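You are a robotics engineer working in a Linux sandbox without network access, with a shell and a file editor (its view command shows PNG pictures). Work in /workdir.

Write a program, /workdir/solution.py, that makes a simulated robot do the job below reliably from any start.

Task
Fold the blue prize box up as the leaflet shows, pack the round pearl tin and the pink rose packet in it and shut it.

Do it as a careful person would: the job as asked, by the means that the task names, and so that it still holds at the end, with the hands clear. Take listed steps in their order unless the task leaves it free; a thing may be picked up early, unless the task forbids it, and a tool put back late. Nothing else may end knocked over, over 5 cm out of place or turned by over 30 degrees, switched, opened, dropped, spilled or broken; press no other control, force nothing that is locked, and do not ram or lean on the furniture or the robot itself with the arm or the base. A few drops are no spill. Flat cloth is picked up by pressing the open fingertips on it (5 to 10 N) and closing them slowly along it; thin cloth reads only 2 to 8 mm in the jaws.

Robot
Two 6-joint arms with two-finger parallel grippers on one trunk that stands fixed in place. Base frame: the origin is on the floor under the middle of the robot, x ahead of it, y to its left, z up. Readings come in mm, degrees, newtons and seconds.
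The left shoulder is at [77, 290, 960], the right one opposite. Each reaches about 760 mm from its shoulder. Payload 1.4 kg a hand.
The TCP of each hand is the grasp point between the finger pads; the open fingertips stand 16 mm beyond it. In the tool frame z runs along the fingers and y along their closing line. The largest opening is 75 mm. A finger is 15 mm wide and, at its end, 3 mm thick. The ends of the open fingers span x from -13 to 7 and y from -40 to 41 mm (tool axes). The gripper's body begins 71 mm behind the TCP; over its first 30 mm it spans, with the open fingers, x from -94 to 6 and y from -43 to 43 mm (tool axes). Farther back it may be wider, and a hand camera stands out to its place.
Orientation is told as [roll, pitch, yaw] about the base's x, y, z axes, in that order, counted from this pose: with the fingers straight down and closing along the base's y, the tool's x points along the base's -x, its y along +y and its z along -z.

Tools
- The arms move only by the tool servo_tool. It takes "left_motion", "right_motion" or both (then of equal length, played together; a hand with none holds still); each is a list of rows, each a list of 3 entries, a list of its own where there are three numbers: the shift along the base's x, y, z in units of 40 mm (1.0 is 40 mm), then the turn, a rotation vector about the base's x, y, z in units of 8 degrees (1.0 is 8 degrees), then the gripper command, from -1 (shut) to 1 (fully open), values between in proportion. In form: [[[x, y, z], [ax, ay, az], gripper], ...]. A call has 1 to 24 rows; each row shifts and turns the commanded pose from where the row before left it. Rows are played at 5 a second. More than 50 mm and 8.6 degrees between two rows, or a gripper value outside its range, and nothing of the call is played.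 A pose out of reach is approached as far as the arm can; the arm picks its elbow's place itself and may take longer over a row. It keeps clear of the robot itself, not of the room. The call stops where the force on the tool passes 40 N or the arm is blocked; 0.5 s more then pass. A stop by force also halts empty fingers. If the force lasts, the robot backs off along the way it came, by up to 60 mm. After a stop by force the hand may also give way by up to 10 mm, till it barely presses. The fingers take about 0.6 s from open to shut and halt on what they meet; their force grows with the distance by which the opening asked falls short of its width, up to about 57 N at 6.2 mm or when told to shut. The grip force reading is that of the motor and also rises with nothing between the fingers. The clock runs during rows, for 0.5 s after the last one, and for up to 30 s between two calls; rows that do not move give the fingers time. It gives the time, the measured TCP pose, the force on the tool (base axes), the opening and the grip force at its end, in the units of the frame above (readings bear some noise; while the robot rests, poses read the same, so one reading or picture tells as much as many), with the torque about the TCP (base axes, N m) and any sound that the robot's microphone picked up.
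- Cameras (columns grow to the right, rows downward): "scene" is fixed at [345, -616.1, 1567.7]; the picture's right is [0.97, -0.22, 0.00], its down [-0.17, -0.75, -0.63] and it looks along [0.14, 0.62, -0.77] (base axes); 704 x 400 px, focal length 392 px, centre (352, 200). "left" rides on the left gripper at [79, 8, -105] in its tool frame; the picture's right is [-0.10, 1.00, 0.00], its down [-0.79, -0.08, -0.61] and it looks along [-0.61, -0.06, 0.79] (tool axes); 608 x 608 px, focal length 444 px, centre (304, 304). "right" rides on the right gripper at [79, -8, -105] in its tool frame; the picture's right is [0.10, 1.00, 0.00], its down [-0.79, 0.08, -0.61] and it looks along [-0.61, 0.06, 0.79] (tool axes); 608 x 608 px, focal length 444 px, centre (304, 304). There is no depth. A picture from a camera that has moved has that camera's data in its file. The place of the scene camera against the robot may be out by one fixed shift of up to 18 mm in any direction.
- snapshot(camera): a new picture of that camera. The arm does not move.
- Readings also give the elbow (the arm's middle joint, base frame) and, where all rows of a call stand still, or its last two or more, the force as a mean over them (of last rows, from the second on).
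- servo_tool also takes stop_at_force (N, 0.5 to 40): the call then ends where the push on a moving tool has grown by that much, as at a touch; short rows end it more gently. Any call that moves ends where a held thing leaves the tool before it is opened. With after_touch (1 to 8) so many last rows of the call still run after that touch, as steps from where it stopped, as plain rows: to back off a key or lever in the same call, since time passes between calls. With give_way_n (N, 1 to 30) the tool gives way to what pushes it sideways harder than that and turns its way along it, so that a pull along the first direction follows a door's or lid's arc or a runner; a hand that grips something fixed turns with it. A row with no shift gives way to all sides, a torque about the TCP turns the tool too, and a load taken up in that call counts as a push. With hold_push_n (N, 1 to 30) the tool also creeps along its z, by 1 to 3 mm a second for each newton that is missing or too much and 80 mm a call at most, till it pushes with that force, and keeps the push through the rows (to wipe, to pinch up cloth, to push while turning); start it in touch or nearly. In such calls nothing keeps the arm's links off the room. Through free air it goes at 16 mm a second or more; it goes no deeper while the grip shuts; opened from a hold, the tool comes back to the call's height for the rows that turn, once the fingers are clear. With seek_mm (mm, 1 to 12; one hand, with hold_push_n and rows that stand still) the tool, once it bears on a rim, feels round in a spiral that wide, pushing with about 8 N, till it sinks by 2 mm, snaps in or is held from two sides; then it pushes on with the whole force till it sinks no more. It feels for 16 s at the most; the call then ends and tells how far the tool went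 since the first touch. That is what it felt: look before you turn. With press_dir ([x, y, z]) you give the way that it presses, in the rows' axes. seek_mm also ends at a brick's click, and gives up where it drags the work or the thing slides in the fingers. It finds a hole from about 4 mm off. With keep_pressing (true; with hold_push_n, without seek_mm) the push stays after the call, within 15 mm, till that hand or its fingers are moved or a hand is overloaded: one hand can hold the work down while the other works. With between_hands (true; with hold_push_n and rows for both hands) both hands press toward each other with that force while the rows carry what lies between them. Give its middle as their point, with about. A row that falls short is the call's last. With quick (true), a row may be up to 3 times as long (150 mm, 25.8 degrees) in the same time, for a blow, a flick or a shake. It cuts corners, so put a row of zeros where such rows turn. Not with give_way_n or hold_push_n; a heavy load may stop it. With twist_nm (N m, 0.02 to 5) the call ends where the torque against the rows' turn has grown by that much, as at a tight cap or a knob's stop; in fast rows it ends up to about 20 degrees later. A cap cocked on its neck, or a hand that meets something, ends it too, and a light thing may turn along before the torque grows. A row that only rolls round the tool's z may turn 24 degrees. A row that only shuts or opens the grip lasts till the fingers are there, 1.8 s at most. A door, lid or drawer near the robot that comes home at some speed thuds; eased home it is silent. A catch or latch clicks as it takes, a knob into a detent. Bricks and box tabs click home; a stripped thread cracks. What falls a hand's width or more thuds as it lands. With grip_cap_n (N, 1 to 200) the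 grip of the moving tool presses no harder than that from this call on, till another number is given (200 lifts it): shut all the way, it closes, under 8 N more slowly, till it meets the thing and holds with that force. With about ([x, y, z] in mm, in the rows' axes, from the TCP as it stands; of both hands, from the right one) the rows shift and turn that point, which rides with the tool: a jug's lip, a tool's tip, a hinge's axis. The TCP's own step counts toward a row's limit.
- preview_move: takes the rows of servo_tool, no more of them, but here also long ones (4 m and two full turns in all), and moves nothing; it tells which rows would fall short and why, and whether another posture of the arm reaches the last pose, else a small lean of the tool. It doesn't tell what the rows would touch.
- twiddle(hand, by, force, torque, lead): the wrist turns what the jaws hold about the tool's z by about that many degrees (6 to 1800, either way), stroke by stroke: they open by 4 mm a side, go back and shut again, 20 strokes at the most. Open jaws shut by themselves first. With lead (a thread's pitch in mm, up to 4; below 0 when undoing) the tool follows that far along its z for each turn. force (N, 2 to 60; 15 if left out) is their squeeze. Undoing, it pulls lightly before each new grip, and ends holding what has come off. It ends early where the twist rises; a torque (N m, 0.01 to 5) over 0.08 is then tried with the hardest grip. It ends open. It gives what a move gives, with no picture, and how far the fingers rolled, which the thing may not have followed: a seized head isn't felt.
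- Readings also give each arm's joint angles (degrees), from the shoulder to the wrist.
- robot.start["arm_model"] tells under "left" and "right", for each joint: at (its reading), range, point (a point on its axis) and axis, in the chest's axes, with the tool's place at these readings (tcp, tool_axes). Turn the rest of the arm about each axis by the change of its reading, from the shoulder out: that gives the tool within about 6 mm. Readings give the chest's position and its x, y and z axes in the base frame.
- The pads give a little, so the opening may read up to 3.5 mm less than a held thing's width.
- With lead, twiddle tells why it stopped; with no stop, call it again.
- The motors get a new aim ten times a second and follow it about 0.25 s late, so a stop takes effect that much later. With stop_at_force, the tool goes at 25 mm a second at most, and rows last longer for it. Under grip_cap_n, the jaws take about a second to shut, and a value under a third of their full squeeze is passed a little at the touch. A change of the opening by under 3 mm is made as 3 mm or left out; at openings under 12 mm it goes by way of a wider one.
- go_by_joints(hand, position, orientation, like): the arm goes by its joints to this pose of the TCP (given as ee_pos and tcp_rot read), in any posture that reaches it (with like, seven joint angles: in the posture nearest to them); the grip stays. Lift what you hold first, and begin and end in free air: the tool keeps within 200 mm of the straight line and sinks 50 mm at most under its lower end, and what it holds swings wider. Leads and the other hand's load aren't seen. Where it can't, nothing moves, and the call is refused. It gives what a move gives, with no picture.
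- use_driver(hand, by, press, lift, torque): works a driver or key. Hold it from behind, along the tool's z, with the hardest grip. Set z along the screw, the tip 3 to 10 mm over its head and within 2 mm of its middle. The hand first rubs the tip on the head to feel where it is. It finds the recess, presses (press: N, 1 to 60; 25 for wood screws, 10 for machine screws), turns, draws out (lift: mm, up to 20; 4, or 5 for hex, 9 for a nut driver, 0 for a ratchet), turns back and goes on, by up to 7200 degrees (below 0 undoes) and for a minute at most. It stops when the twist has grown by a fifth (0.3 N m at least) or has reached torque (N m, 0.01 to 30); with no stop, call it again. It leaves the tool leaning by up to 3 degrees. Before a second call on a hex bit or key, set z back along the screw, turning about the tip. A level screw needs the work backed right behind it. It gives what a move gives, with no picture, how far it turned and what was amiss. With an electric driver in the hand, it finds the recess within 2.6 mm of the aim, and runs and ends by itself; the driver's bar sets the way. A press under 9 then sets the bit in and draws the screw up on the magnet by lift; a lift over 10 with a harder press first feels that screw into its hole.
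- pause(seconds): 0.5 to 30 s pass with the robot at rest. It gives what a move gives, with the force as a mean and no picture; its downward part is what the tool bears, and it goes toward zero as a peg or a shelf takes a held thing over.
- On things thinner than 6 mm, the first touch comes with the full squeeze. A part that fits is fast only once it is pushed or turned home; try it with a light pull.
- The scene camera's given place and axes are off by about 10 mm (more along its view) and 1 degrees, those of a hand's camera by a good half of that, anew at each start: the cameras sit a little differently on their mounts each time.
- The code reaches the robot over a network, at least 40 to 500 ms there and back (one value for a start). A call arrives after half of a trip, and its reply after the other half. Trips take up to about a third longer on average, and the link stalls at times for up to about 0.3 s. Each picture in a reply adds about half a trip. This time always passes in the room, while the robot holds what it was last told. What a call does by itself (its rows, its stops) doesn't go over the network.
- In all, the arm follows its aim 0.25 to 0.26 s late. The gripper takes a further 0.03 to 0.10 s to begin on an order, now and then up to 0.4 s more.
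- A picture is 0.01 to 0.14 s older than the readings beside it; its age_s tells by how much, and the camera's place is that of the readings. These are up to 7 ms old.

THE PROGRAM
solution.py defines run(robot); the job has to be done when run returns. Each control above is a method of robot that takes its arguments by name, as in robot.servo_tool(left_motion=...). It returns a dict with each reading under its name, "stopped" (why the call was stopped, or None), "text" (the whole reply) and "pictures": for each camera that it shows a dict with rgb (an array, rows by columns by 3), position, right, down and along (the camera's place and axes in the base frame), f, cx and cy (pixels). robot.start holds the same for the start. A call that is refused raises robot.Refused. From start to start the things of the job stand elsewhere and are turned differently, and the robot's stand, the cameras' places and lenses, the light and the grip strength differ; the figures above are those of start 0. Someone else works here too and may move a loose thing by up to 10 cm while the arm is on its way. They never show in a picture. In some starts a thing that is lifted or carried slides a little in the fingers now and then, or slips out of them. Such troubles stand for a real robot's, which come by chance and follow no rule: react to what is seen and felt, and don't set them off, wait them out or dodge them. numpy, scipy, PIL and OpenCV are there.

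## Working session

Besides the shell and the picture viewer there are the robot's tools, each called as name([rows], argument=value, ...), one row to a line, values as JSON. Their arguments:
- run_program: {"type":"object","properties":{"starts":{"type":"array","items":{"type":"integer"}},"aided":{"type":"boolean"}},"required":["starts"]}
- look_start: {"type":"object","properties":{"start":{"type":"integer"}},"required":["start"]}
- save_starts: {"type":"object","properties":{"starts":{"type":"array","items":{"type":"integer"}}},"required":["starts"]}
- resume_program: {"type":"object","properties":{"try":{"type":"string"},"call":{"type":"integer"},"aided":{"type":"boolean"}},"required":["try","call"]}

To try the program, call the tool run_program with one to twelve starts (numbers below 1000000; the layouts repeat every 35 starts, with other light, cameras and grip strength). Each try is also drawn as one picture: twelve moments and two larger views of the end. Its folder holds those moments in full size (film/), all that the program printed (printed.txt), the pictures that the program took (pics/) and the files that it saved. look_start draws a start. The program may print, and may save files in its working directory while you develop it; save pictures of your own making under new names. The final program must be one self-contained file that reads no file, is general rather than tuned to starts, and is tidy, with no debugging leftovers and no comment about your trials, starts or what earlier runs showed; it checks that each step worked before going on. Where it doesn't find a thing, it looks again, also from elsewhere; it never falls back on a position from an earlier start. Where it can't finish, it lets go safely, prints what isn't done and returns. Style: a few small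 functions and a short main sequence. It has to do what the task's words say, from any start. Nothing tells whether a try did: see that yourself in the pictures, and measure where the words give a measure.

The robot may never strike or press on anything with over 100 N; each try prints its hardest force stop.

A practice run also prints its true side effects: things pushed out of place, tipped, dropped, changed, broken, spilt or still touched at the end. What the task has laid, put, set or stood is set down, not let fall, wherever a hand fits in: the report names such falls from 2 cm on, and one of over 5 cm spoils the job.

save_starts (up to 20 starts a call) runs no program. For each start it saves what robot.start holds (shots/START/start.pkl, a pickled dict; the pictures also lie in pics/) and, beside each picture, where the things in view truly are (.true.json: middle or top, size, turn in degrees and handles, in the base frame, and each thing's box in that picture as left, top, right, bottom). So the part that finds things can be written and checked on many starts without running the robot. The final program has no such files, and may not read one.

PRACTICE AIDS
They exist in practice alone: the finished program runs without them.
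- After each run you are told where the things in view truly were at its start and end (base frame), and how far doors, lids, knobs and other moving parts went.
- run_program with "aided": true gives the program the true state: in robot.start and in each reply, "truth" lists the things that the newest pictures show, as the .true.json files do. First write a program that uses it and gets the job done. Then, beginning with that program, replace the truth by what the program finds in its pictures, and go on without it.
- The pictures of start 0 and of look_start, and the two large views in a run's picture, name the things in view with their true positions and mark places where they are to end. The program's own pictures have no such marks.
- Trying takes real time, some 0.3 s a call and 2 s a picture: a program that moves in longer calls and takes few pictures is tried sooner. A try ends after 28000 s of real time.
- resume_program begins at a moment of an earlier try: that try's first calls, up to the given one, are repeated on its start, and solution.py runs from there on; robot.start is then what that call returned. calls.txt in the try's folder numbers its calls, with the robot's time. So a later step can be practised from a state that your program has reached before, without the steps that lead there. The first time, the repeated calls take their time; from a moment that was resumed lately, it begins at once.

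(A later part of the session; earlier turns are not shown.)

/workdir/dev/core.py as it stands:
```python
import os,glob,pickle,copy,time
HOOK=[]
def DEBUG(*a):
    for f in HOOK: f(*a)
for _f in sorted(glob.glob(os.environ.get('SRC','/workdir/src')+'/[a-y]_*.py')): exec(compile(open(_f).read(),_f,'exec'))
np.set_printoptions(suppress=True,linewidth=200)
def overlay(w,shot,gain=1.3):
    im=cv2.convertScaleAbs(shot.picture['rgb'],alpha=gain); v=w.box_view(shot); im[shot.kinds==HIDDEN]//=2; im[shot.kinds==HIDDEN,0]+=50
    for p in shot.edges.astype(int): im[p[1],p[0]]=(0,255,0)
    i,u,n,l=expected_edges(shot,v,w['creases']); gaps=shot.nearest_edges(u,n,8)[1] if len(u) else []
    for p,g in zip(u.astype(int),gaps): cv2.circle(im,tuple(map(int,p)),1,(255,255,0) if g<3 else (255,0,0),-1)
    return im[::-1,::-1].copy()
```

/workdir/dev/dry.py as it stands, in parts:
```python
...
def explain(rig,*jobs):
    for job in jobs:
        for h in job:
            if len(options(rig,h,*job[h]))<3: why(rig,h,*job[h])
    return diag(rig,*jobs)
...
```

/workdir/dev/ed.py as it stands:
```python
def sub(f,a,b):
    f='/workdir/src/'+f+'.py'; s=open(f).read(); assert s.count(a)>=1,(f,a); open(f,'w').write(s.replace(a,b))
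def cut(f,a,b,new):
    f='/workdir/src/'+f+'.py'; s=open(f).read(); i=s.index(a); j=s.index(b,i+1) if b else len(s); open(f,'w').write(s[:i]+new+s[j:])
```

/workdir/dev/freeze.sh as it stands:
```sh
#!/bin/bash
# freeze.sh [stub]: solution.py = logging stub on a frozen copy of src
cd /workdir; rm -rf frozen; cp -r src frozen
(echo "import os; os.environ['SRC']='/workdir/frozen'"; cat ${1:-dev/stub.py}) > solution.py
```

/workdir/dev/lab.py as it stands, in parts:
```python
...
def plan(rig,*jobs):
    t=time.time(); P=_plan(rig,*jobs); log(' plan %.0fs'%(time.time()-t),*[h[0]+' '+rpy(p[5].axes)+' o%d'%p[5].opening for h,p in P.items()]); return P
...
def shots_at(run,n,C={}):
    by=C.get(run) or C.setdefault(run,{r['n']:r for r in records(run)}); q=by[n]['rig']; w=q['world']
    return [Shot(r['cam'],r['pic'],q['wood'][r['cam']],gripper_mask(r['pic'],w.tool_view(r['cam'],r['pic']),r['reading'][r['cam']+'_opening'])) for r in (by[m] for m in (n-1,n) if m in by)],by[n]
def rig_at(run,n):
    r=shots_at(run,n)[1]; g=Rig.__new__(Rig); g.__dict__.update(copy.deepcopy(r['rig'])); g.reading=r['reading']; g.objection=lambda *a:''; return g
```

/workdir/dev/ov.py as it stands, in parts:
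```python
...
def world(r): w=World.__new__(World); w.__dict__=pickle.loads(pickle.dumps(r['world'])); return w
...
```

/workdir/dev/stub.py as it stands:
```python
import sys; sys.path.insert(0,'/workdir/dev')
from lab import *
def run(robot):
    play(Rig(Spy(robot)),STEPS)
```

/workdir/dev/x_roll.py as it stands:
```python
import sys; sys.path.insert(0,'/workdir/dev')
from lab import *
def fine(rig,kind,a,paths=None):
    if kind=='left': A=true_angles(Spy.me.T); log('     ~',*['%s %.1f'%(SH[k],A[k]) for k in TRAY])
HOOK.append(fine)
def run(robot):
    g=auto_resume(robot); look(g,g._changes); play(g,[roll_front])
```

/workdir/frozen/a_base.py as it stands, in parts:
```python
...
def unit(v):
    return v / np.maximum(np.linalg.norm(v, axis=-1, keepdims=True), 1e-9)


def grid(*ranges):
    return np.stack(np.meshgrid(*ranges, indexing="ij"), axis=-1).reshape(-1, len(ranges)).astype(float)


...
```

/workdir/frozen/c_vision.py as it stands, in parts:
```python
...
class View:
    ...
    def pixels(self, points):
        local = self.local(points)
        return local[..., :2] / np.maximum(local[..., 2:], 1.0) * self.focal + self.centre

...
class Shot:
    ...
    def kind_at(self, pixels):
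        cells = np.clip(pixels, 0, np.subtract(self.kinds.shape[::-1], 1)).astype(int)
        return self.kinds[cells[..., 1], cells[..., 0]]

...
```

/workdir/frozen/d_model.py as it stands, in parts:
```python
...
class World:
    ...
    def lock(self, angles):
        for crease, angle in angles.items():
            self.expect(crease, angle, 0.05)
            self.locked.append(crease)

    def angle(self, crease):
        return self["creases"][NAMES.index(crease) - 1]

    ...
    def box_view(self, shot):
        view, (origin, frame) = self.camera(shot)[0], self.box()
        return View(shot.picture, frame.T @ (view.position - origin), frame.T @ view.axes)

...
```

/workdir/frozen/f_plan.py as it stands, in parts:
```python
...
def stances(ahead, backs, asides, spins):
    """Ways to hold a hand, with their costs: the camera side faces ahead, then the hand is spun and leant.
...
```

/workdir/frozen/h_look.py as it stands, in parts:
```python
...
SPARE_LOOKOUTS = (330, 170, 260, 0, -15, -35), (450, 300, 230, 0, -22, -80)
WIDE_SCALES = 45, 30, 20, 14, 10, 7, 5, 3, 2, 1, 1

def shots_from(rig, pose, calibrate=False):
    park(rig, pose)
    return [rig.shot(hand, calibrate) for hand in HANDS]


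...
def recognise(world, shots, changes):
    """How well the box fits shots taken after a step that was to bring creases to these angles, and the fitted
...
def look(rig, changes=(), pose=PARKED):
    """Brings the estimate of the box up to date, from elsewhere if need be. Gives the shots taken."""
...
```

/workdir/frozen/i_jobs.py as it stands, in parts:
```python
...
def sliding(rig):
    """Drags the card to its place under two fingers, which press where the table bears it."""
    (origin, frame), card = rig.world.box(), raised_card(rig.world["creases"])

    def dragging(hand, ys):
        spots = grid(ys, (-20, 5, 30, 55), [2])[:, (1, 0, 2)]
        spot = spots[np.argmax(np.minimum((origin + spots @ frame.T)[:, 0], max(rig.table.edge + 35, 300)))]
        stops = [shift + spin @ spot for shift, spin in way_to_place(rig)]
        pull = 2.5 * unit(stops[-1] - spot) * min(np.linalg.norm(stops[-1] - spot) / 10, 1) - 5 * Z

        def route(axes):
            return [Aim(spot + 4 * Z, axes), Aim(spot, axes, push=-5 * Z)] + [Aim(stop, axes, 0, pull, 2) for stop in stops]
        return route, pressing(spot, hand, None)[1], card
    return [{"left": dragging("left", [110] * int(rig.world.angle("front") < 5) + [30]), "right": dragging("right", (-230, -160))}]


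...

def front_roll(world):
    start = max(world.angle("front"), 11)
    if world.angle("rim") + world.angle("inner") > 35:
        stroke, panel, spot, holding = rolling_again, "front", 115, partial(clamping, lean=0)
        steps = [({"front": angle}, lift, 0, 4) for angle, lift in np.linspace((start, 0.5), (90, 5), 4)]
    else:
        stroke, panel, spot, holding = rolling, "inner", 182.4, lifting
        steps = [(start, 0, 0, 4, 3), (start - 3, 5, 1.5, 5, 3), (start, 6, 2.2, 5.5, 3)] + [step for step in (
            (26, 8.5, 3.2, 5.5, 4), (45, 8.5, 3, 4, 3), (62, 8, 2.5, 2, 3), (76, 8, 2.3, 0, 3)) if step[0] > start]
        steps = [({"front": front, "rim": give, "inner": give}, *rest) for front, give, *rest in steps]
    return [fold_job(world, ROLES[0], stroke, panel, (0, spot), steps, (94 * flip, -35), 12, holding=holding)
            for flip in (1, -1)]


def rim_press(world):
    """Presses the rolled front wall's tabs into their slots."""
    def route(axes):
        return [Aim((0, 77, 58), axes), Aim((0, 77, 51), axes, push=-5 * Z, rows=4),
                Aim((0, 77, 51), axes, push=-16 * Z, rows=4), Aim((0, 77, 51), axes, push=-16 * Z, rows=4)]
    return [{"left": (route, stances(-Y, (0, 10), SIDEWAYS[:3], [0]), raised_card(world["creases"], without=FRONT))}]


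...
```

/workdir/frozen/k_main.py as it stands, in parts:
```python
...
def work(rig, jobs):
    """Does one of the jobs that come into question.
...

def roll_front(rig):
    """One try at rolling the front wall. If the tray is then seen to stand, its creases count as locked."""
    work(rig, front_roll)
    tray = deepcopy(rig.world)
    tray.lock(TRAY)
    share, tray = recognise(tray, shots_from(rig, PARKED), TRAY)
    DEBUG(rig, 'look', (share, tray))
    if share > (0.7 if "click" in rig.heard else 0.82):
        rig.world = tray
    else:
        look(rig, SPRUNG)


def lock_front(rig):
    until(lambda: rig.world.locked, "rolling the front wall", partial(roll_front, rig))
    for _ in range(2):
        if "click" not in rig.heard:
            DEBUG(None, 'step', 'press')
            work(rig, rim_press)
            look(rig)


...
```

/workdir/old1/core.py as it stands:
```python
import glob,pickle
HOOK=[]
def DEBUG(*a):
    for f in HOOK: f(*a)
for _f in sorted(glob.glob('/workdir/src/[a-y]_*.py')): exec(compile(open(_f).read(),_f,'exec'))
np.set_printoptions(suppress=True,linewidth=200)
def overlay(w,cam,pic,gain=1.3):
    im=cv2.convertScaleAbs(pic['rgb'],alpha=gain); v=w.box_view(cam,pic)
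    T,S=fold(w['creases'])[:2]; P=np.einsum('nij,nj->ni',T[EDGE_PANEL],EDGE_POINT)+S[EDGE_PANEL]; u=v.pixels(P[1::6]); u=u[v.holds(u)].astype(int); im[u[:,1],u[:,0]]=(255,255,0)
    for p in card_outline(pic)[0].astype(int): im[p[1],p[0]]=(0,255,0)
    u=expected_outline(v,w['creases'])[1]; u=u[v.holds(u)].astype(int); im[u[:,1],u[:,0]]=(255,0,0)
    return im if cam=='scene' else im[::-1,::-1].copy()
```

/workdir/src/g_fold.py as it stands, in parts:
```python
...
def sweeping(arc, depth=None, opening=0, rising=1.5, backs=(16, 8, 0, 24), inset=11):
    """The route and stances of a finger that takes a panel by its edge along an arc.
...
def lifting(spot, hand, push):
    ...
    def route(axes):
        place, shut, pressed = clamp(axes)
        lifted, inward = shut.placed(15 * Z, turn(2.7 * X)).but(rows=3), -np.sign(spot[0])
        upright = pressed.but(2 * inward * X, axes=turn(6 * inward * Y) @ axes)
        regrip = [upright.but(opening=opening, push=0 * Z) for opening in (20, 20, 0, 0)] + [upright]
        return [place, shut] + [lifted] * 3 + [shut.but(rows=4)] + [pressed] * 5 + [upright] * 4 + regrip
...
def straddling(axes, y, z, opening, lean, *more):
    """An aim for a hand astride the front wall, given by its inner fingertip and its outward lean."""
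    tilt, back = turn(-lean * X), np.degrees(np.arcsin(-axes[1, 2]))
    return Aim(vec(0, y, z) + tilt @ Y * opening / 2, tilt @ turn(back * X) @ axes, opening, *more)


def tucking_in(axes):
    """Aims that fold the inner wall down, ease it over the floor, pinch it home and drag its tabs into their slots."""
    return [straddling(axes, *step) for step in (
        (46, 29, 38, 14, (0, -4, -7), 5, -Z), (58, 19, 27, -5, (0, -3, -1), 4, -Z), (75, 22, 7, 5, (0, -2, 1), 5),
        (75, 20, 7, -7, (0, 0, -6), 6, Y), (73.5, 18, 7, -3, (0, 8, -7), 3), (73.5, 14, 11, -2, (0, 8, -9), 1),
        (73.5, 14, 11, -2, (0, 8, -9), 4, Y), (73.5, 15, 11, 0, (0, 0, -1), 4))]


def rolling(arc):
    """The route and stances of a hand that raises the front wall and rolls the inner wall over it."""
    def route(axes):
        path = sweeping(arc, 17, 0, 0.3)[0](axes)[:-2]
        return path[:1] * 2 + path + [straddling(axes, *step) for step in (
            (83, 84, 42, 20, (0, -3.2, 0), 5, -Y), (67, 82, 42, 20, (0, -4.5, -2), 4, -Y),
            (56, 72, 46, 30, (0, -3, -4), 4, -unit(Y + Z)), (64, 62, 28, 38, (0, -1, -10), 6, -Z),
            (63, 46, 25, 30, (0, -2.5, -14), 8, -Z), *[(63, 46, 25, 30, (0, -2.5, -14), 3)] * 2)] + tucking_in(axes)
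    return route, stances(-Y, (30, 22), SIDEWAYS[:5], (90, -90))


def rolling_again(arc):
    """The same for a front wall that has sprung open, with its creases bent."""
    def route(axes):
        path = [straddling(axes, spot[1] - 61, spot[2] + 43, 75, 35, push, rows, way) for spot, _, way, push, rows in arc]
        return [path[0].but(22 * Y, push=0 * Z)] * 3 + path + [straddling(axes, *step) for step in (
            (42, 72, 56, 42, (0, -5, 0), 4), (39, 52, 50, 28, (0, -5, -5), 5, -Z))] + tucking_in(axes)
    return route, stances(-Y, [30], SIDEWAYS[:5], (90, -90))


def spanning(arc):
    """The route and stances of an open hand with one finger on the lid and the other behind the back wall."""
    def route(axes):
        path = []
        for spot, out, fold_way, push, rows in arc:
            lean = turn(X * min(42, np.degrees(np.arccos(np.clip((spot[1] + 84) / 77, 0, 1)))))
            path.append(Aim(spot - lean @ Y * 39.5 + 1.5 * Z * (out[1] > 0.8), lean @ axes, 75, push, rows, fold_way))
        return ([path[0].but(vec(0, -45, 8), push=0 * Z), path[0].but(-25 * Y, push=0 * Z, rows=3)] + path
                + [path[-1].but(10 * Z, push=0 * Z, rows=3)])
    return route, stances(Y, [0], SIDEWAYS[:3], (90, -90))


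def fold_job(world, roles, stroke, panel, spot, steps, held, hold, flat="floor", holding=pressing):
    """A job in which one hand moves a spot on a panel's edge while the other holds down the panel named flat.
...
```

```bash
cd /workdir/dev && python - <<'EOF'
from ed import *
cut('g_fold','def tucking_in','def spanning','''def tucking_in(axes):
    """Aims that fold rim and inner wall down, ease that over the floor, pinch it home and drag its tabs into their slots."""
    rim_down = 63, 46, 25, 30, (0, -2.5, -14)
    return [straddling(axes, *step) for step in (
        (64, 62, 28, 38, (0, -1, -10), 6, -Z), (*rim_down, 8, -Z), (*rim_down, 3), (*rim_down, 3),
        (46, 29, 38, 14, (0, -4, -7), 5, -Z), (58, 19, 27, -5, (0, -3, -1), 4, -Z), (75, 22, 7, 5, (0, -2, 1), 5),
        (75, 20, 7, -7, (0, 0, -6), 6, Y), (73.5, 18, 7, -3, (0, 8, -7), 3), (73.5, 14, 11, -2, (0, 8, -9), 1),
        (73.5, 14, 11, -2, (0, 8, -9), 4, Y), (73.5, 15, 11, 0, (0, 0, -1), 4))]


def rolling(arc):
    """The route and stances of a hand that raises the front wall and rolls the inner wall over it."""
    def route(axes):
        path = sweeping(arc, 17, 0, 0.3)[0](axes)[:-2]
        return path[:1] * 2 + path + [straddling(axes, *step) for step in (
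            (83, 84, 42, 20, (0, -3.2, 0), 5, -Y), (67, 82, 42, 20, (0, -4.5, -2), 4, -Y),
            (56, 72, 46, 30, (0, -3, -4), 4, -unit(Y + Z)))] + tucking_in(axes)
    return route, stances(-Y, (30, 22), SIDEWAYS[:5], (90, -90))


def rolling_again(arc):
    """The same for a front wall that has sprung open, with its creases bent."""
    def route(axes):
        path = [straddling(axes, *spot[1:], 28, 38, np.linalg.norm(push) * vec(0, -1, -0.7), rows) for spot, _, _, push, rows in arc]
        return [path[0].but(22 * Y)] * 7 + path + tucking_in(axes)[1:]
    return route, stances(-Y, [30], SIDEWAYS[:5], (90, -90))


''')
cut('i_jobs','def front_roll','def rim_press','''def front_roll(world):
    start = max(world.angle("front"), 11)
    if world.angle("rim") + world.angle("inner") > 35:
        stroke, spot = rolling_again, 149.5
        steps = [({"front": angle}, min(force, 4), 0, 2) for angle, force in np.linspace((start, 0), (90, 6), 9)]
    else:
        stroke, spot = rolling, 182.4
        steps = [(start, 0, 0, 4, 3), (start - 3, 5, 1.5, 5, 3)] + [(max(front, start), *rest) for front, *rest in (
            (11, 6, 2.2, 5.5, 3), (26, 8.5, 3.2, 5.5, 4), (45, 8.5, 3, 4, 3), (62, 8, 2.5, 2, 3), (76, 8, 2.3, 0, 3))]
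        steps = [({"front": front, "rim": give, "inner": give}, *rest) for front, give, *rest in steps]
    return [fold_job(world, ROLES[0], stroke, "inner", (0, spot), steps, (94 * flip, -35), 12, holding=lifting)
            for flip in (1, -1)]


''')
cut('k_main','def roll_front','def lock_front','''def roll_front(rig):
    """One try at rolling the front wall. If it is then seen to stand, the tray's creases count as locked."""
    work(rig, front_roll)
    tray, shots = deepcopy(rig.world), shots_from(rig, OVER_FRONT)
    tray.lock(TRAY)
    share, tray = recognise(tray, shots, TRAY)
    before_wall = shots[0].kind_at(tray.box_view(shots[0]).pixels(grid(range(-60, 61, 10), [100], [25])))
    DEBUG(rig, 'look', (share, tray)); DEBUG(None, 'step', 'blue %.2f hidden %.2f' % (np.mean(before_wall == BLUE), np.mean(before_wall == HIDDEN)))
    if share > 0.7 and np.mean(before_wall == BLUE) < 0.3:
        rig.world = tray
    look(rig, SPRUNG if not rig.world.locked else ())


''')
sub('h_look','''WIDE_SCALES =''','''OVER_FRONT = 330, 135, 200, 0, -10, 0
WIDE_SCALES =''')
EOF
cd .. && grep -n 'look' runs/081_start1/log.txt runs/079_start8/log.txt | tail -6; grep -n 'rolling' -A0 runs/077_start8/log.txt
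```

```text
runs/079_start8/log.txt:23:look 230 0.71 (412,27,-3) e(-5,-4,-0.6) front=90/51 rim=81/37 inner=98/64 FS=90 FFE=90/85 NS=90/82 NBE=88/77
runs/079_start8/log.txt:24:look 233 0.94 (414,27,-3) e(-3,-4,-0.8) front=53/51 rim=41/37 inner=61/64 NFE=91/87 NBE=87/77
runs/079_start8/log.txt:32:look 245 0.96 (436,18,-0) e(-4,-4,-0.4) NS=85/82 NFE=91/87 NBE=83/77
runs/079_start8/log.txt:47:look 266 0.85 (432,14,-2) e(-5,-5,-0.6) front=89/52 rim=81/39 inner=98/68 FS=90 FFE=90/85 NS=90 NBE=78/75
runs/079_start8/log.txt:51:look 274 0.89 (432,14,-2) e(-5,-5,-0.6) front=89/52 rim=81/39 inner=98/68 FFE=90/85 NBE=78/75
runs/079_start8/log.txt:55:look 282 0.89 (432,14,-1) e(-5,-5,-0.5) front=89/52 rim=81/39 inner=98/68 FFE=90/85 NBE=78/75
```

```bash
cd /workdir && printf '081_start1 253\n079_start8 233\n077_start6 181\n077_start8 202\n' > dev/points.txt && bash dev/freeze.sh dev/x_roll.py && cd dev && python - <<'EOF'
from lab import *
for run,n in (('081_start1',253),('079_start8',233)):
    g=rig_at(run,n); g.world=recognise(g.world,shots_at(run,n)[0],SPRUNG)[1]
    P=core.plan(g,*front_roll(g.world))
    for k,(a,b) in enumerate(zip(*P.values())):
        if 9<k<25: print(k-4,a.tip.round(),a.opening,a.push.round(1),b.tip.round(),b.opening,b.push.round(1))
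EOF
```

```text
6 [  0. 144.  48.] 28 [ 0. -0. -0.] [-94. -35.  20.] 0 [0. 0. 0.]
7 [  0. 144.  48.] 28 [ 0. -0. -0.] [-94. -35.  20.] 0 [ -0.    1.1 -12. ]
8 [  0. 122.  48.] 28 [ 0. -0. -0.] [-94. -35.  20.] 0 [ -0.    1.1 -12. ]
9 [  0. 117.  51.] 28 [ 0.  -0.7 -0.5] [-94. -35.  20.] 0 [ -0.    1.1 -12. ]
10 [  0. 112.  53.] 28 [ 0.  -1.5 -1. ] [-94. -35.  20.] 0 [ -0.    1.1 -12. ]
11 [  0. 106.  54.] 28 [ 0.  -2.2 -1.6] [-94. -35.  20.] 0 [ -0.    1.1 -12. ]
12 [  0. 101.  55.] 28 [ 0.  -3.  -2.1] [-92. -35.  20.] 0 [ -0.    1.1 -12. ]
13 [ 0. 95. 55.] 28 [ 0.  -3.7 -2.6] [-92. -35.  20.] 0 [ -0.    1.1 -12. ]
14 [ 0. 89. 55.] 28 [ 0.  -4.  -2.8] [-92. -35.  20.] 0 [ -0.    1.1 -12. ]
15 [ 0. 84. 55.] 28 [ 0.  -4.  -2.8] [-92. -35.  20.] 0 [ -0.    1.1 -12. ]
16 [ 0. 78. 54.] 28 [ 0.  -4.  -2.8] [-92. -35.  20.] 20 [0. 0. 0.]
17 [ 0. 74. 40.] 25 [  0.   -2.5 -14. ] [-92. -35.  20.] 20 [0. 0. 0.]
18 [ 0. 74. 40.] 25 [  0.   -2.5 -14. ] [-92. -35.  20.] 0 [0. 0. 0.]
19 [ 0. 74. 40.] 25 [  0.   -2.5 -14. ] [-92. -35.  20.] 0 [0. 0. 0.]
20 [ 0. 64. 24.] 38 [ 0. -4. -7.] [-92. -35.  20.] 0 [ -0.    1.1 -12. ]
6 [  0. 132.  45.] 28 [ 0. -0. -0.] [-94. -35.  20.] 0 [0. 0. 0.]
7 [  0. 132.  45.] 28 [ 0. -0. -0.] [-94. -35.  20.] 0 [ -0.   0. -12.]
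8 [  0. 110.  45.] 28 [ 0. -0. -0.] [-94. -35.  20.] 0 [ -0.   0. -12.]
9 [  0. 106.  46.] 28 [ 0.  -0.7 -0.5] [-94. -35.  20.] 0 [ -0.   0. -12.]
10 [  0. 101.  47.] 28 [ 0.  -1.5 -1. ] [-94. -35.  20.] 0 [ -0.   0. -12.]
11 [ 0. 97. 47.] 28 [ 0.  -2.2 -1.6] [-94. -35.  20.] 0 [ -0.   0. -12.]
12 [ 0. 92. 48.] 28 [ 0.  -3.  -2.1] [-92. -35.  20.] 0 [ -0.   0. -12.]
13 [ 0. 88. 47.] 28 [ 0.  -3.7 -2.6] [-92. -35.  20.] 0 [ -0.   0. -12.]
14 [ 0. 84. 47.] 28 [ 0.  -4.  -2.8] [-92. -35.  20.] 0 [ -0.   0. -12.]
15 [ 0. 79. 46.] 28 [ 0.  -4.  -2.8] [-92. -35.  20.] 0 [ -0.   0. -12.]
16 [ 0. 75. 45.] 28 [ 0.  -4.  -2.8] [-92. -35.  20.] 20 [0. 0. 0.]
17 [ 0. 74. 40.] 25 [  0.   -2.5 -14. ] [-92. -35.  20.] 20 [0. 0. 0.]
18 [ 0. 74. 40.] 25 [  0.   -2.5 -14. ] [-92. -35.  20.] 0 [0. 0. 0.]
19 [ 0. 74. 40.] 25 [  0.   -2.5 -14. ] [-92. -35.  20.] 0 [0. 0. 0.]
20 [ 0. 64. 24.] 38 [ 0. -4. -7.] [-92. -35.  20.] 0 [ -0.   0. -12.]
```

```bash
cd /workdir/dev && python - <<'EOF'
from ed import *
sub('g_fold','for opening in (20, 20, 0, 0)]','for opening in (20, 0, 0)]')
sub('g_fold','''rows) for spot, _, _, push, rows in arc]
        return [path[0].but(22 * Y)] * 7 + path''','''rows, -Y)
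                for spot, _, _, push, rows in arc]
        return [path[0].but(22 * Y)] * 10 + path''')
sub('i_jobs','''min(force, 4), 0, 2) for angle, force in np.linspace((start, 0), (90, 6), 9)]''','''min(force, 4), 0, 3) for angle, force in np.linspace((start, 0), (90, 6), 5)]''')
EOF
cd .. && bash dev/freeze.sh dev/x_roll.py
```

```text
(no output)
```

resume_program(try="081_start1", call=253, aided=true)

```text
start 1: the program ran to its end; ended at 466 s after 3 calls; force stops 0; side effects: none; picture: runs/085_start1/film.png
truly, at the start (base frame, mm): blue prize box middle [383.0, -78.0, 751.0], turned 151.0 degrees; round pearl tin middle [453.0, 231.0, 760.0], turned -177.0 degrees; blue prize box inside top [383.0, -80.0, 753.0], turned 151.0 degrees; pink rose packet middle [453.0, -501.0, 760.0], turned 139.0 degrees; blue prize box back wall middle [332.0, -171.0, 751.0], turned to -0.0 degrees (shut 90.0, open 0.0); blue prize box lid middle [284.0, -259.0, 751.0], turned to -0.0 degrees (shut 90.0, open 0.0); blue prize box right back ear middle [232.0, -115.0, 751.0], turned to 0.0 degrees (shut 90.0, open 0.0); blue prize box right lid wing middle [190.0, -211.0, 751.0], turned to 0.0 degrees (shut 90.0, open 0.0); blue prize box left back ear middle [434.0, -226.0, 751.0], turned to 0.0 degrees (shut 90.0, open 0.0); blue prize box left lid wing middle [375.0, -313.0, 751.0], turned to 0.0 degrees (shut 90.0, open 0.0); blue prize box right side middle [282.0, -22.0, 751.0], turned to 0.0 degrees (shut 90.0, open 0.0); blue prize box lid flap middle [237.0, -343.0, 751.0], turned to 0.0 degrees (shut 90.0, open 0.0); blue prize box left side middle [485.0, -134.0, 751.0], turned to 0.0 degrees (shut 90.0, open 0.0); blue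 prize box front wall middle [435.0, 14.0, 751.0], turned to -0.0 degrees (shut 90.0, open 0.0); blue prize box right front ear middle [334.0, 72.0, 751.0], turned to -0.0 degrees (shut 90.0, open 0.0); blue prize box wall top middle [448.0, 38.0, 751.0], turned to -0.0 degrees (shut 90.0, open 0.0)
truly, at the end (base frame, mm): blue prize box middle [386.0, -66.0, 751.0], turned 178.0 degrees; round pearl tin middle [488.0, 282.0, 760.0], turned -177.0 degrees; blue prize box inside top [386.0, -67.0, 753.0], turned 178.0 degrees; pink rose packet middle [453.0, -501.0, 760.0], turned 139.0 degrees; blue prize box lid middle [381.0, -272.0, 751.0], turned to -0.0 degrees (shut 90.0, open 0.0); blue prize box lid flap middle [378.0, -368.0, 752.0], turned to 0.5 degrees (shut 90.0, open 0.0); blue prize box right lid wing middle [275.0, -272.0, 752.0], turned to 1.2 degrees (shut 90.0, open 0.0); blue prize box right back ear middle [315.0, -142.0, 780.0], turned to 89.5 degrees (shut 90.0, open 0.0); blue prize box back wall middle [383.0, -171.0, 751.0], turned to 0.0 degrees (shut 90.0, open 0.0); blue prize box left lid wing middle [486.0, -278.0, 752.0], turned to 1.2 degrees (shut 90.0, open 0.0); blue prize box left back ear middle [452.0, -147.0, 779.0], turned to 85.9 degrees (shut 90.0, open 0.0); blue prize box right side middle [290.0, -63.0, 775.0], turned to 80.2 degrees (shut 90.0, open 0.0); blue prize box inner wall middle [389.0, 37.0, 819.0], turned to 1.5 degrees (shut 90.0, open 0.0); blue prize box wall top middle [389.0, 45.0, 793.0], turned to 52.9 degrees (shut 90.0, open 0.0); blue prize box left side middle [481.0, -68.0, 775.0], turned to 81.4 degrees (shut 90.0, open 0.0); blue prize box front wall middle [389.0, 31.0, 771.0], turned to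 52.0 degrees (shut 90.0, open 0.0)
truly, parts that move: blue prize box back wall turns from 90 (shut) to 0 (open) degrees: -0 at the start, -1.2 to 0.7 on the way, 0 at the end; blue prize box lid turns from 90 (shut) to 0 (open) degrees: -0 at the start, -0.3 to 0.6 on the way, -0 at the end; blue prize box right back ear turns from 90 (shut) to 0 (open) degrees: 0 at the start, 0 to 89.9 on the way, 89.5 at the end; blue prize box right lid wing turns from 90 (shut) to 0 (open) degrees: 0 at the start, 0 to 1.2 on the way, 1.2 at the end; blue prize box left back ear turns from 90 (shut) to 0 (open) degrees: 0 at the start, 0 to 86.1 on the way, 85.9 at the end; blue prize box left lid wing turns from 90 (shut) to 0 (open) degrees: 0 at the start, 0 to 1.2 on the way, 1.2 at the end; blue prize box right side turns from 90 (shut) to 0 (open) degrees: 0 at the start, 0 to 91.6 on the way, 80.2 at the end; blue prize box lid flap turns from 90 (shut) to 0 (open) degrees: 0 at the start, 0 to 0.5 on the way, 0.5 at the end
```

```bash
cd /workdir && bash dev/G
```

```text
resume 0.4 081_start1 253
look 256 0.70 (382,-71,-2) e(-4,-5,-0.3) front=49/52 rim=28/53 inner=35/2
== 256 moving the box t=466
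FAILED the hands cannot get at it
256  front=52 rim=53 FS=81 FFE=86 FBE=86 NS=80 NFE=90 NBE=90 x=386 y=-66 yaw=-2
real 6 s
```

```bash
cd /workdir/dev && cat dry.py | head -60; for r in 1 5 9; do bash S 077_start$r 'moving' 1; done
```

```text
from lab import *
import lab,sys
lab.LOG=sys.stdout
START=pickle.load(open('/workdir/shots/15/start.pkl','rb'))
class Dummy: start=START
def dry(x,y,yaw,gap=None,**ang):
    g=Rig(Dummy()); w=g.world; w.state[w.part['box']]=(x,y,750,0,0,yaw); g.objection=lambda *p:''
    inv={v:k for k,v in SH.items()}
    for k,v in ang.items(): w.expect(inv[k],v,.3)
    for h in HANDS: g.aim[h]=lookout(h,*PARKED)
    if gap is not None:
        t=Table.__new__(Table); t.ys=np.arange(-440,440,4); t.ends=np.where(abs(t.ys+60)<260,x+139+gap,890); g.obstacles=t.obstacles()
    return g
def diag(rig,*jobs):
    out=[]
    for job in jobs:
        L=[options(rig,h,*job[h]) for h in job]; s=' '.join(f'{h[0]}:{len(l)}' for h,l in zip(job,L))
        if len(L)==2 and all(L):
            C=sorted(product(*L),key=lambda c:c[0][0]+c[1][0])[:2500]; G=np.array([gap_between(c[0][2][::3],c[1][2][::3]) for c in C]); s+=f' maxgap {G.max():.0f}'
            for c,gp in zip(C,G):
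                if gp>45: s+=f' cost {c[0][0]+c[1][0]:.1f} '+' | '.join(rpy(o[1][0].axes).replace('lean','').replace(' yaw ','') for o in c); break
        elif all(L): s+=' '+rpy(L[0][0][1][0].axes)
        out.append(s)
    return ' || '.join(out)
def cost(rig,jobs):
    C=[(sum(o[0] for o in c),c) for job in jobs for c in product(*[options(rig,h,*job[h]) for h in job])]
    for k,c in sorted(C,key=lambda c:c[0])[:6000]:
        if len(c)==1 or gap_between(c[0][2][::3],c[1][2][::3])>40: return round(k,1)
    return '--'
def why(rig,hand,route,choices,card,top=2):
    box=rig.world.box(); tree=cKDTree(np.r_[card@box[1].T+box[0],rig.obstacles]); R=[]
    for c,axes in choices:
        path=route(axes); aims=[a.placed(*box) for a in path+[above(path[0])]]; aims+=by_joints(hand,aims[-1],lookout(hand,*PARKED),9)[:5]; M={}
        def put(k,v,i): M[k]=min(M.get(k,(99,0)),(round(v),i))
        for i,a in enumerate(aims):
            q=aim_angles(hand,a); p=q+give_per_newton(hand,q)@a.push; b=arm_balls(hand,q,a.opening)
            for j in range(6): put(f'q{j+1}',min(min(q[j],p[j])-JOINT_MIN[j],JOINT_MAX[j]-max(q[j],p[j])),i)
            put('body',body_gap(hand,b),i); put('card',2*np.min(tree.query(b[:,:3])[0]-b[:,3]),i); put('table',np.min((b[:,2]-b[:,3])[b[:,3]>11])-760,i)
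            if a.push.any(): put('cbody',body_gap(hand,arm_balls(hand,p,a.opening))-6,i); put('lead',(MOST_LEAD-np.linalg.norm(joint_lines(hand,p)[2][0]+a.axes@TIP-a.tip))/2,i)
        R.append((sorted((v,k) for k,v in M.items())[:3],rpy(axes)))
    for r in sorted(R,reverse=True)[:top]: print('   ',hand,r[1],' '.join(f'{k}={v[0]}@{v[1]}' for v,k in r[0]))
def explain(rig,*jobs):
    for job in jobs:
        for h in job:
            if len(options(rig,h,*job[h]))<3: why(rig,h,*job[h])
    return diag(rig,*jobs)
UP=dict(FS=86,NS=86); EARS=dict(FS=89,NS=89,FFE=90,NFE=90,FBE=88,NBE=88); TRAY=dict(EARS,front=90,rim=81,inner=98); WINGS=dict(TRAY,FW=93,NW=93)
A={'tFhook':({},lambda w:side_tilt(w,'far')),'tFpry':({},lambda w:side_tilt(w,'far')),'tNpry':({},lambda w:side_tilt(w,'near')),'tN2':(dict(FS=11),lambda w:side_tilt(w,'near')),'tF2':(dict(NS=11),lambda w:side_tilt(w,'far')),
 'sF':(dict(FS=11),lambda w:side_fold(w,'far',None)),'sNhook':(dict(FS=86),lambda w:side_fold(w,'near',10)),'sN':(dict(FS=86,NS=11),lambda w:side_fold(w,'near',None)),
 **{SH[e]:(UP,partial(ear_fold,ear=e)) for e in NAMES if 'ear' in e.split()},'roll':(EARS,front_roll)}
B={'tFW':(TRAY,lambda w:wing_tilt(w,'far')),'tNW':(TRAY,lambda w:wing_tilt(w,'near')),'FW':(dict(TRAY,FW=14),lambda w:wing_fold(w,'far',None)),'NWhook':(dict(TRAY,FW=93),lambda w:wing_fold(w,'near',10)),'NW':(dict(TRAY,FW=93,NW=14),lambda w:wing_fold(w,'near',None)),
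 'tB':(WINGS,back_tilt),'flap':(dict(WINGS,back=14),flap_fold),'back':(dict(WINGS,back=14,flap=70),back_fold),'shut':(dict(WINGS,back=44,lid=13,flap=70),lid_shut)}
== 29 moving the box t=47
 plan 8s l lean(-0,20) yaw 90 o0 r lean(-0,-20) yaw 90 o0
lag (-8,-5) (4,12) l(-102,180,5) r(118,-96,4) x=400 y=-4 yaw=-9
lag (-3,-3) (-1,1) l(-107,179,5) r(124,-85,4) y=0 yaw=-7
lag (-3,-3) (-2,0) l(-108,178,5) r(124,-84,4)
look 43 0.99 (398,-3,-8) e(-2,-3,-0.6)
== 29 moving the box t=58
 plan 13s l lean(-0,20) yaw -90 o0 r lean(-0,-20) yaw 90 o0
lag (-4,4) (7,5) l(32,151,4) r(83,-186,1) x=371 y=14 yaw=-1
lag (-7,1) (-9,-3) l(35,154,4) r(99,-177,1) x=375 y=17
lag (-6,2) (-10,-3) l(34,153,3) r(100,-177,2)
look 41 0.99 (378,4,-3) e(4,-14,-1.9)
== 28 moving the box t=43
 plan 11s l lean(-0,20) yaw -90 o0 r lean(-0,-20) yaw 58 o0
lag (-7,-3) (17,9) l(-88,100,5) r(66,-203,4) x=411 y=14 yaw=-12
lag (2,0) (-5,-3) l(-96,97,5) r(87,-191,4) x=413 y=17 yaw=-8
lag (2,0) (-6,-4) l(-96,97,5) r(88,-190,4)
look 40 0.99 (416,19,-7) e(3,1,0.9)
```

```bash
cd /workdir/dev && python - <<'EOF'
from ed import *
sub('i_jobs','''dragging("left", [110] * int(rig.world.angle("front") < 5) + [30])''','''dragging("left", (110, 30) if rig.world.angle("front") < 5 else [-20])''')
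from dry import *
g=rig_at('081_start1',253); g.world=recognise(g.world,shots_at('081_start1',253)[0],SPRUNG)[1]
print(explain(g,*sliding(g)))
EOF
cd .. && bash dev/freeze.sh dev/x_roll.py
```

```text
l:6 r:144 maxgap 94 cost 1.6 (-0,10)-90 | (-0,-20)-28
```

resume_program(try="081_start1", call=253, aided=true)

```text
start 1: the program ran to its end; ended at 533 s after 40 calls; force stops 0; side effects: none; picture: runs/086_start1/film.png
truly, at the start (base frame, mm): blue prize box middle [383.0, -78.0, 751.0], turned 151.0 degrees; round pearl tin middle [453.0, 231.0, 760.0], turned -177.0 degrees; blue prize box inside top [383.0, -80.0, 753.0], turned 151.0 degrees; pink rose packet middle [453.0, -501.0, 760.0], turned 139.0 degrees; blue prize box back wall middle [332.0, -171.0, 751.0], turned to -0.0 degrees (shut 90.0, open 0.0); blue prize box lid middle [284.0, -259.0, 751.0], turned to -0.0 degrees (shut 90.0, open 0.0); blue prize box right back ear middle [232.0, -115.0, 751.0], turned to 0.0 degrees (shut 90.0, open 0.0); blue prize box right lid wing middle [190.0, -211.0, 751.0], turned to 0.0 degrees (shut 90.0, open 0.0); blue prize box left back ear middle [434.0, -226.0, 751.0], turned to 0.0 degrees (shut 90.0, open 0.0); blue prize box left lid wing middle [375.0, -313.0, 751.0], turned to 0.0 degrees (shut 90.0, open 0.0); blue prize box right side middle [282.0, -22.0, 751.0], turned to 0.0 degrees (shut 90.0, open 0.0); blue prize box lid flap middle [237.0, -343.0, 751.0], turned to 0.0 degrees (shut 90.0, open 0.0); blue prize box left side middle [485.0, -134.0, 751.0], turned to 0.0 degrees (shut 90.0, open 0.0); blue prize box front wall middle [435.0, 14.0, 751.0], turned to -0.0 degrees (shut 90.0, open 0.0); blue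 prize box right front ear middle [334.0, 72.0, 751.0], turned to -0.0 degrees (shut 90.0, open 0.0); blue prize box wall top middle [448.0, 38.0, 751.0], turned to -0.0 degrees (shut 90.0, open 0.0)
truly, at the end (base frame, mm): blue prize box middle [386.0, 21.0, 751.0], turned -177.0 degrees; round pearl tin middle [488.0, 282.0, 760.0], turned -177.0 degrees; blue prize box inside top [386.0, 19.0, 753.0], turned -177.0 degrees; pink rose packet middle [453.0, -501.0, 760.0], turned 139.0 degrees; blue prize box lid flap middle [401.0, -281.0, 752.0], turned to 0.5 degrees (shut 90.0, open 0.0); blue prize box right lid wing middle [291.0, -193.0, 752.0], turned to 1.2 degrees (shut 90.0, open 0.0); blue prize box lid middle [396.0, -185.0, 751.0], turned to -0.0 degrees (shut 90.0, open 0.0); blue prize box wall top middle [381.0, 99.0, 800.0], turned to 81.2 degrees (shut 90.0, open 0.0); blue prize box front wall middle [381.0, 103.0, 776.0], turned to 89.5 degrees (shut 90.0, open 0.0); blue prize box left lid wing middle [502.0, -183.0, 752.0], turned to 1.1 degrees (shut 90.0, open 0.0); blue prize box inner wall middle [382.0, 96.0, 777.0], turned to 97.8 degrees (shut 90.0, open 0.0); blue prize box left front ear middle [444.0, 103.0, 776.0], turned to 89.6 degrees (shut 90.0, open 0.0); blue prize box right back ear middle [325.0, -61.0, 776.0], turned to 89.1 degrees (shut 90.0, open 0.0); blue prize box back wall middle [391.0, -85.0, 751.0], turned to 0.0 degrees (shut 90.0, open 0.0); blue prize box left back ear middle [455.0, -56.0, 776.0], turned to 85.5 degrees (shut 90.0, open 0.0); blue prize box right side middle [294.0, 16.0, 776.0], turned to 88.7 degrees (shut 90.0, open 0.0)
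truly, parts that move: blue prize box back wall turns from 90 (shut) to 0 (open) degrees: -0 at the start, -0 to 0.4 on the way, 0 at the end; blue prize box lid turns from 90 (shut) to 0 (open) degrees: -0 at the start, -0.1 to -0 on the way, -0 at the end; blue prize box right back ear turns from 90 (shut) to 0 (open) degrees: 0 at the start, 0 to 89.5 on the way, 89.1 at the end; blue prize box right lid wing turns from 90 (shut) to 0 (open) degrees: 0 at the start, 0 to 1.2 on the way, 1.2 at the end; blue prize box left back ear turns from 90 (shut) to 0 (open) degrees: 0 at the start, 0 to 85.9 on the way, 85.5 at the end; blue prize box left lid wing turns from 90 (shut) to 0 (open) degrees: 0 at the start, 0 to 1.2 on the way, 1.1 at the end; blue prize box right side turns from 90 (shut) to 0 (open) degrees: 0 at the start, 0 to 90.8 on the way, 88.7 at the end; blue prize box lid flap turns from 90 (shut) to 0 (open) degrees: 0 at the start, 0 to 0.5 on the way, 0.5 at the end
```

```bash
cd /workdir && bash dev/G
```

```text
resume 0.5 081_start1 253
look 256 0.70 (382,-70,-2) e(-4,-4,-0.3) front=49/52 rim=28/53 inner=35/2
== 256 moving the box t=466
 plan 3s l lean(-0,10) yaw -90 o0 r lean(-0,-20) yaw -0 o0
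lag (0,0) (-3,-2) l(-13,65,4) r(-2,-143,3) front=49 rim=52 FS=81 FFE=86 FBE=86 NS=80 NFE=89 NBE=89 x=397 y=6
lag (0,0) (-3,-2) l(-13,65,4) r(-2,-143,3)
lag (0,0) (-3,-2) l(-13,65,4) r(-2,-143,3)
look 265 0.96 (394,1,-1) e(-3,-5,-0.9) rim=28/52 inner=32/1
 plan 1s l lean(-10,38) yaw 6 o28 r lean(-8,-20) yaw 93 o40
11 m(4,2,3) d(-0,1,0.1) l(-4,122,46) r(-94,-34,19) NS=82
12 m(4,0,3) d(-0,-1,-0.2) l(-4,112,50) r(-92,-35,19) front=58 NS=88
13 m(-4,8,-3) d(-1,1,0.1) l(2,94,58) r(-93,-34,19) front=70 rim=55
14 m(-2,5,-1) d(-1,0,0.1) l(1,86,57) r(-93,-35,19) front=75 rim=60
15 m(-2,6,1) d(-1,1,0.1) l(1,74,54) r(-93,-35,19) front=85 rim=63 inner=2 FFE=94
16 m(-2,3,-2) d(-1,1,0.1) l(1,72,42) r(-96,-33,17) rim=95 inner=9 FS=91 FFE=97 NS=90 NFE=94 x=394 y=2 yaw=-2
19 m(-3,6,-13) d(-4,0,-1.6) l(0,58,38) r(-97,-32,17) o 2.4 front=91 rim=87 inner=16 FFE=101 NFE=102
19 m(-3,7,-13) d(-4,1,-1.5) l(1,58,37) r(-97,-32,17) o 2.4 inner=19
19 m(-3,6,-9) d(-4,0,-1.5) l(1,59,34) r(-97,-32,17) o 2.4 rim=83 inner=30 NFE=100
20 m(1,4,1) d(-3,-0,-1.3) l(-3,67,19) r(-96,-33,17) front=89 rim=97 inner=58 FFE=90 NFE=90 x=392
22 m(-0,3,-0) d(-4,1,-0.3) l(-4,76,20) o 9.9 r(-96,-34,17) front=90 rim=70 inner=110 FS=88 NS=89
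   ! 282 ['heard: click, click']
25 m(1,0,8) d(-6,5,2.7) l(-10,84,6) r(-96,-34,16) o 2.2 rim=81 inner=99 y=10 yaw=3
   ! 283 ['stopped in row 4 (left hand): the held thing left the tool
26 m(1,4,10) d(-5,8,3.0) l(-10,83,5) r(-95,-32,17)
26 m(4,1,9) d(-5,10,3.0) l(-13,88,6) r(-95,-30,18) o 2.2 x=390 y=14
look 290 0.97 (384,15,2) e(-2,-6,-0.8) front=90/90 rim=81/81 inner=98/98 FS=90/89 FFE=90/90 NS=90/89
== 290 blue 0.00 hidden 0.00 t=527
look 293 0.95 (382,17,2) e(-4,-4,-0.7)
DONE
293  front=90 rim=81 inner=98 FS=89 FFE=90 FBE=86 NS=89 NFE=90 NBE=89 x=386 y=21 yaw=3
real 66 s
```

resume_program(try="079_start8", call=233, aided=true)

```text
start 8: the program ran to its end; ended at 564 s after 38 calls; force stops 0; side effects: none; picture: runs/087_start8/film.png
truly, at the start (base frame, mm): blue prize box middle [492.0, -114.0, 751.0], turned -179.0 degrees; round pearl tin middle [446.0, 141.0, 760.0], turned 119.0 degrees; blue prize box inside top [492.0, -116.0, 753.0], turned -179.0 degrees; pink rose packet middle [598.0, -521.0, 760.0], turned -9.0 degrees; blue prize box right back ear middle [378.0, -221.0, 751.0], turned to 0.0 degrees (shut 90.0, open 0.0); blue prize box right lid wing middle [389.0, -325.0, 751.0], turned to 0.0 degrees (shut 90.0, open 0.0); blue prize box right side middle [376.0, -116.0, 751.0], turned to 0.0 degrees (shut 90.0, open 0.0); blue prize box back wall middle [493.0, -220.0, 751.0], turned to -0.0 degrees (shut 90.0, open 0.0); blue prize box lid middle [495.0, -321.0, 751.0], turned to 0.0 degrees (shut 90.0, open 0.0); blue prize box right front ear middle [375.0, -8.0, 751.0], turned to -0.0 degrees (shut 90.0, open 0.0); blue prize box lid flap middle [496.0, -417.0, 751.0], turned to 0.0 degrees (shut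 90.0, open 0.0); blue prize box front wall middle [491.0, -9.0, 751.0], turned to -0.0 degrees (shut 90.0, open 0.0); blue prize box left back ear middle [609.0, -218.0, 751.0], turned to 0.0 degrees (shut 90.0, open 0.0); blue prize box left lid wing middle [600.0, -322.0, 751.0], turned to 0.0 degrees (shut 90.0, open 0.0); blue prize box wall top middle [490.0, 19.0, 751.0], turned to -0.0 degrees (shut 90.0, open 0.0); blue prize box left side middle [608.0, -113.0, 751.0], turned to 0.0 degrees (shut 90.0, open 0.0)
truly, at the end (base frame, mm): blue prize box middle [429.0, 14.0, 752.0], turned -178.0 degrees; round pearl tin middle [573.0, 248.0, 760.0], turned 119.0 degrees; blue prize box inside top [429.0, 12.0, 753.0], turned -178.0 degrees; pink rose packet middle [598.0, -521.0, 760.0], turned -9.0 degrees; blue prize box lid flap middle [439.0, -288.0, 752.0], turned to 0.3 degrees (shut 90.0, open 0.0); blue prize box right lid wing middle [331.0, -199.0, 752.0], turned to 0.4 degrees (shut 90.0, open 0.0); blue prize box lid middle [436.0, -192.0, 751.0], turned to 0.0 degrees (shut 90.0, open 0.0); blue prize box wall top middle [425.0, 125.0, 793.0], turned to 39.4 degrees (shut 90.0, open 0.0); blue prize box inner wall middle [426.0, 102.0, 804.0], turned to 68.6 degrees (shut 90.0, open 0.0); blue prize box right front ear middle [361.0, 91.0, 779.0], turned to 87.6 degrees (shut 90.0, open 0.0); blue prize box front wall middle [426.0, 110.0, 771.0], turned to 52.1 degrees (shut 90.0, open 0.0); blue prize box right back ear middle [363.0, -73.0, 779.0], turned to 77.1 degrees (shut 90.0, open 0.0); blue prize box left lid wing middle [542.0, -192.0, 752.0], turned to 1.1 degrees (shut 90.0, open 0.0); blue prize box back wall middle [433.0,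 -92.0, 752.0], turned to -0.0 degrees (shut 90.0, open 0.0); blue prize box left front ear middle [492.0, 97.0, 779.0], turned to 85.0 degrees (shut 90.0, open 0.0); blue prize box left back ear middle [499.0, -63.0, 779.0], turned to 86.9 degrees (shut 90.0, open 0.0)
truly, parts that move: blue prize box right back ear turns from 90 (shut) to 0 (open) degrees: 0 at the start, 0 to 88.5 on the way, 77.1 at the end; blue prize box right lid wing turns from 90 (shut) to 0 (open) degrees: 0 at the start, 0 to 0.4 on the way, 0.4 at the end; blue prize box right side turns from 90 (shut) to 0 (open) degrees: 0 at the start, 0 to 92 on the way, 82.1 at the end; blue prize box back wall turns from 90 (shut) to 0 (open) degrees: -0 at the start, -1.3 to 1.9 on the way, -0 at the end; blue prize box lid turns from 90 (shut) to 0 (open) degrees: 0 at the start, -0.4 to 2 on the way, 0 at the end; blue prize box right front ear turns from 90 (shut) to 0 (open) degrees: -0 at the start, -0 to 90.1 on the way, 87.6 at the end; blue prize box lid flap turns from 90 (shut) to 0 (open) degrees: 0 at the start, 0 to 0.3 on the way, 0.3 at the end; blue prize box front wall turns from 90 (shut) to 0 (open) degrees: -0 at the start, -0 to 90.6 on the way, 52.1 at the end
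```

```bash
cd /workdir && bash dev/G
```

```text
resume 0.9 079_start8 233
look 236 0.94 (414,27,-3) e(-3,-4,-0.8) front=55/51 rim=41/37 inner=61/64 NFE=91/87 NBE=87/77
== 236 moving the box t=491
 plan 3s l lean(-0,20) yaw -122 o0 r lean(-0,-20) yaw 90 o0
lag (-5,-0) (10,3) l(10,-31,3) r(5,-244,4) front=50 rim=37 inner=64 FS=83 FFE=85 FBE=87 NS=82 NFE=87 NBE=77 x=439 y=21
lag (-4,2) (9,3) l(9,-33,4) r(6,-245,4)
lag (-4,2) (8,2) l(10,-34,4) r(7,-243,5)
look 248 0.95 (437,17,-1) e(-4,-4,-0.4) front=56/50 inner=60/64 NFE=91/87 NBE=83/77
 plan 1s l lean(-0,38) yaw 0 o28 r lean(-8,-20) yaw 93 o40
11 m(-6,-2,2) d(-5,-3,0.2) l(0,107,44) r(-99,-38,17) x=435 y=19
12 m(-2,3,1) d(-6,-4,0.2) l(-4,93,46) r(-98,-39,17) front=59 rim=41 inner=66 NS=89
13 m(1,5,3) d(-5,-4,0.3) l(-7,82,45) r(-97,-39,17) front=72
14 m(1,3,3) d(-6,-4,0.4) l(-7,76,44) r(-98,-39,17) front=80 FFE=88
15 m(2,1,4) d(-6,-3,0.4) l(-8,70,42) r(-98,-39,17) front=89 FFE=92 NFE=90
16 m(3,6,4) d(-6,-3,0.4) l(-10,64,35) r(-103,-42,17) rim=43 inner=89 FFE=89 NS=84 x=430 y=12
19 m(-2,4,15) d(-11,-3,1.3) l(-10,57,9) r(-102,-41,19) front=87 rim=53 FS=87 NS=88
20 m(-0,3,5) d(-11,-5,1.2) l(-12,64,15) r(-102,-41,19) front=89 inner=103 NS=92 tilt=4
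22 m(1,1,2) d(-11,-6,1.4) l(-14,72,19) o 9.6 r(-102,-43,19) front=90 rim=62 inner=117 y=14
25 m(-4,-3,5) d(-15,-4,2.5) l(-14,77,9) r(-105,-43,17) NS=88 x=427 y=16 yaw=2 tilt=0
26 m(0,2,-1) d(-14,-2,2.8) l(-18,75,16) r(-104,-41,19) inner=115 tilt=2
look 268 0.47 (427,9,1) e(-2,-5,-0.9) front=90/52 rim=81/39 inner=98/69 FS=90 FFE=90/85 NS=90/82
== 268 blue 1.00 hidden 0.00 t=556
look 271 0.72 (426,11,1) e(-3,-3,-0.8) rim=41/39
DONE
271  front=52 rim=39 inner=69 FS=83 FFE=85 FBE=87 NS=82 NFE=88 NBE=77 x=429 y=14 yaw=2
real 69 s
```

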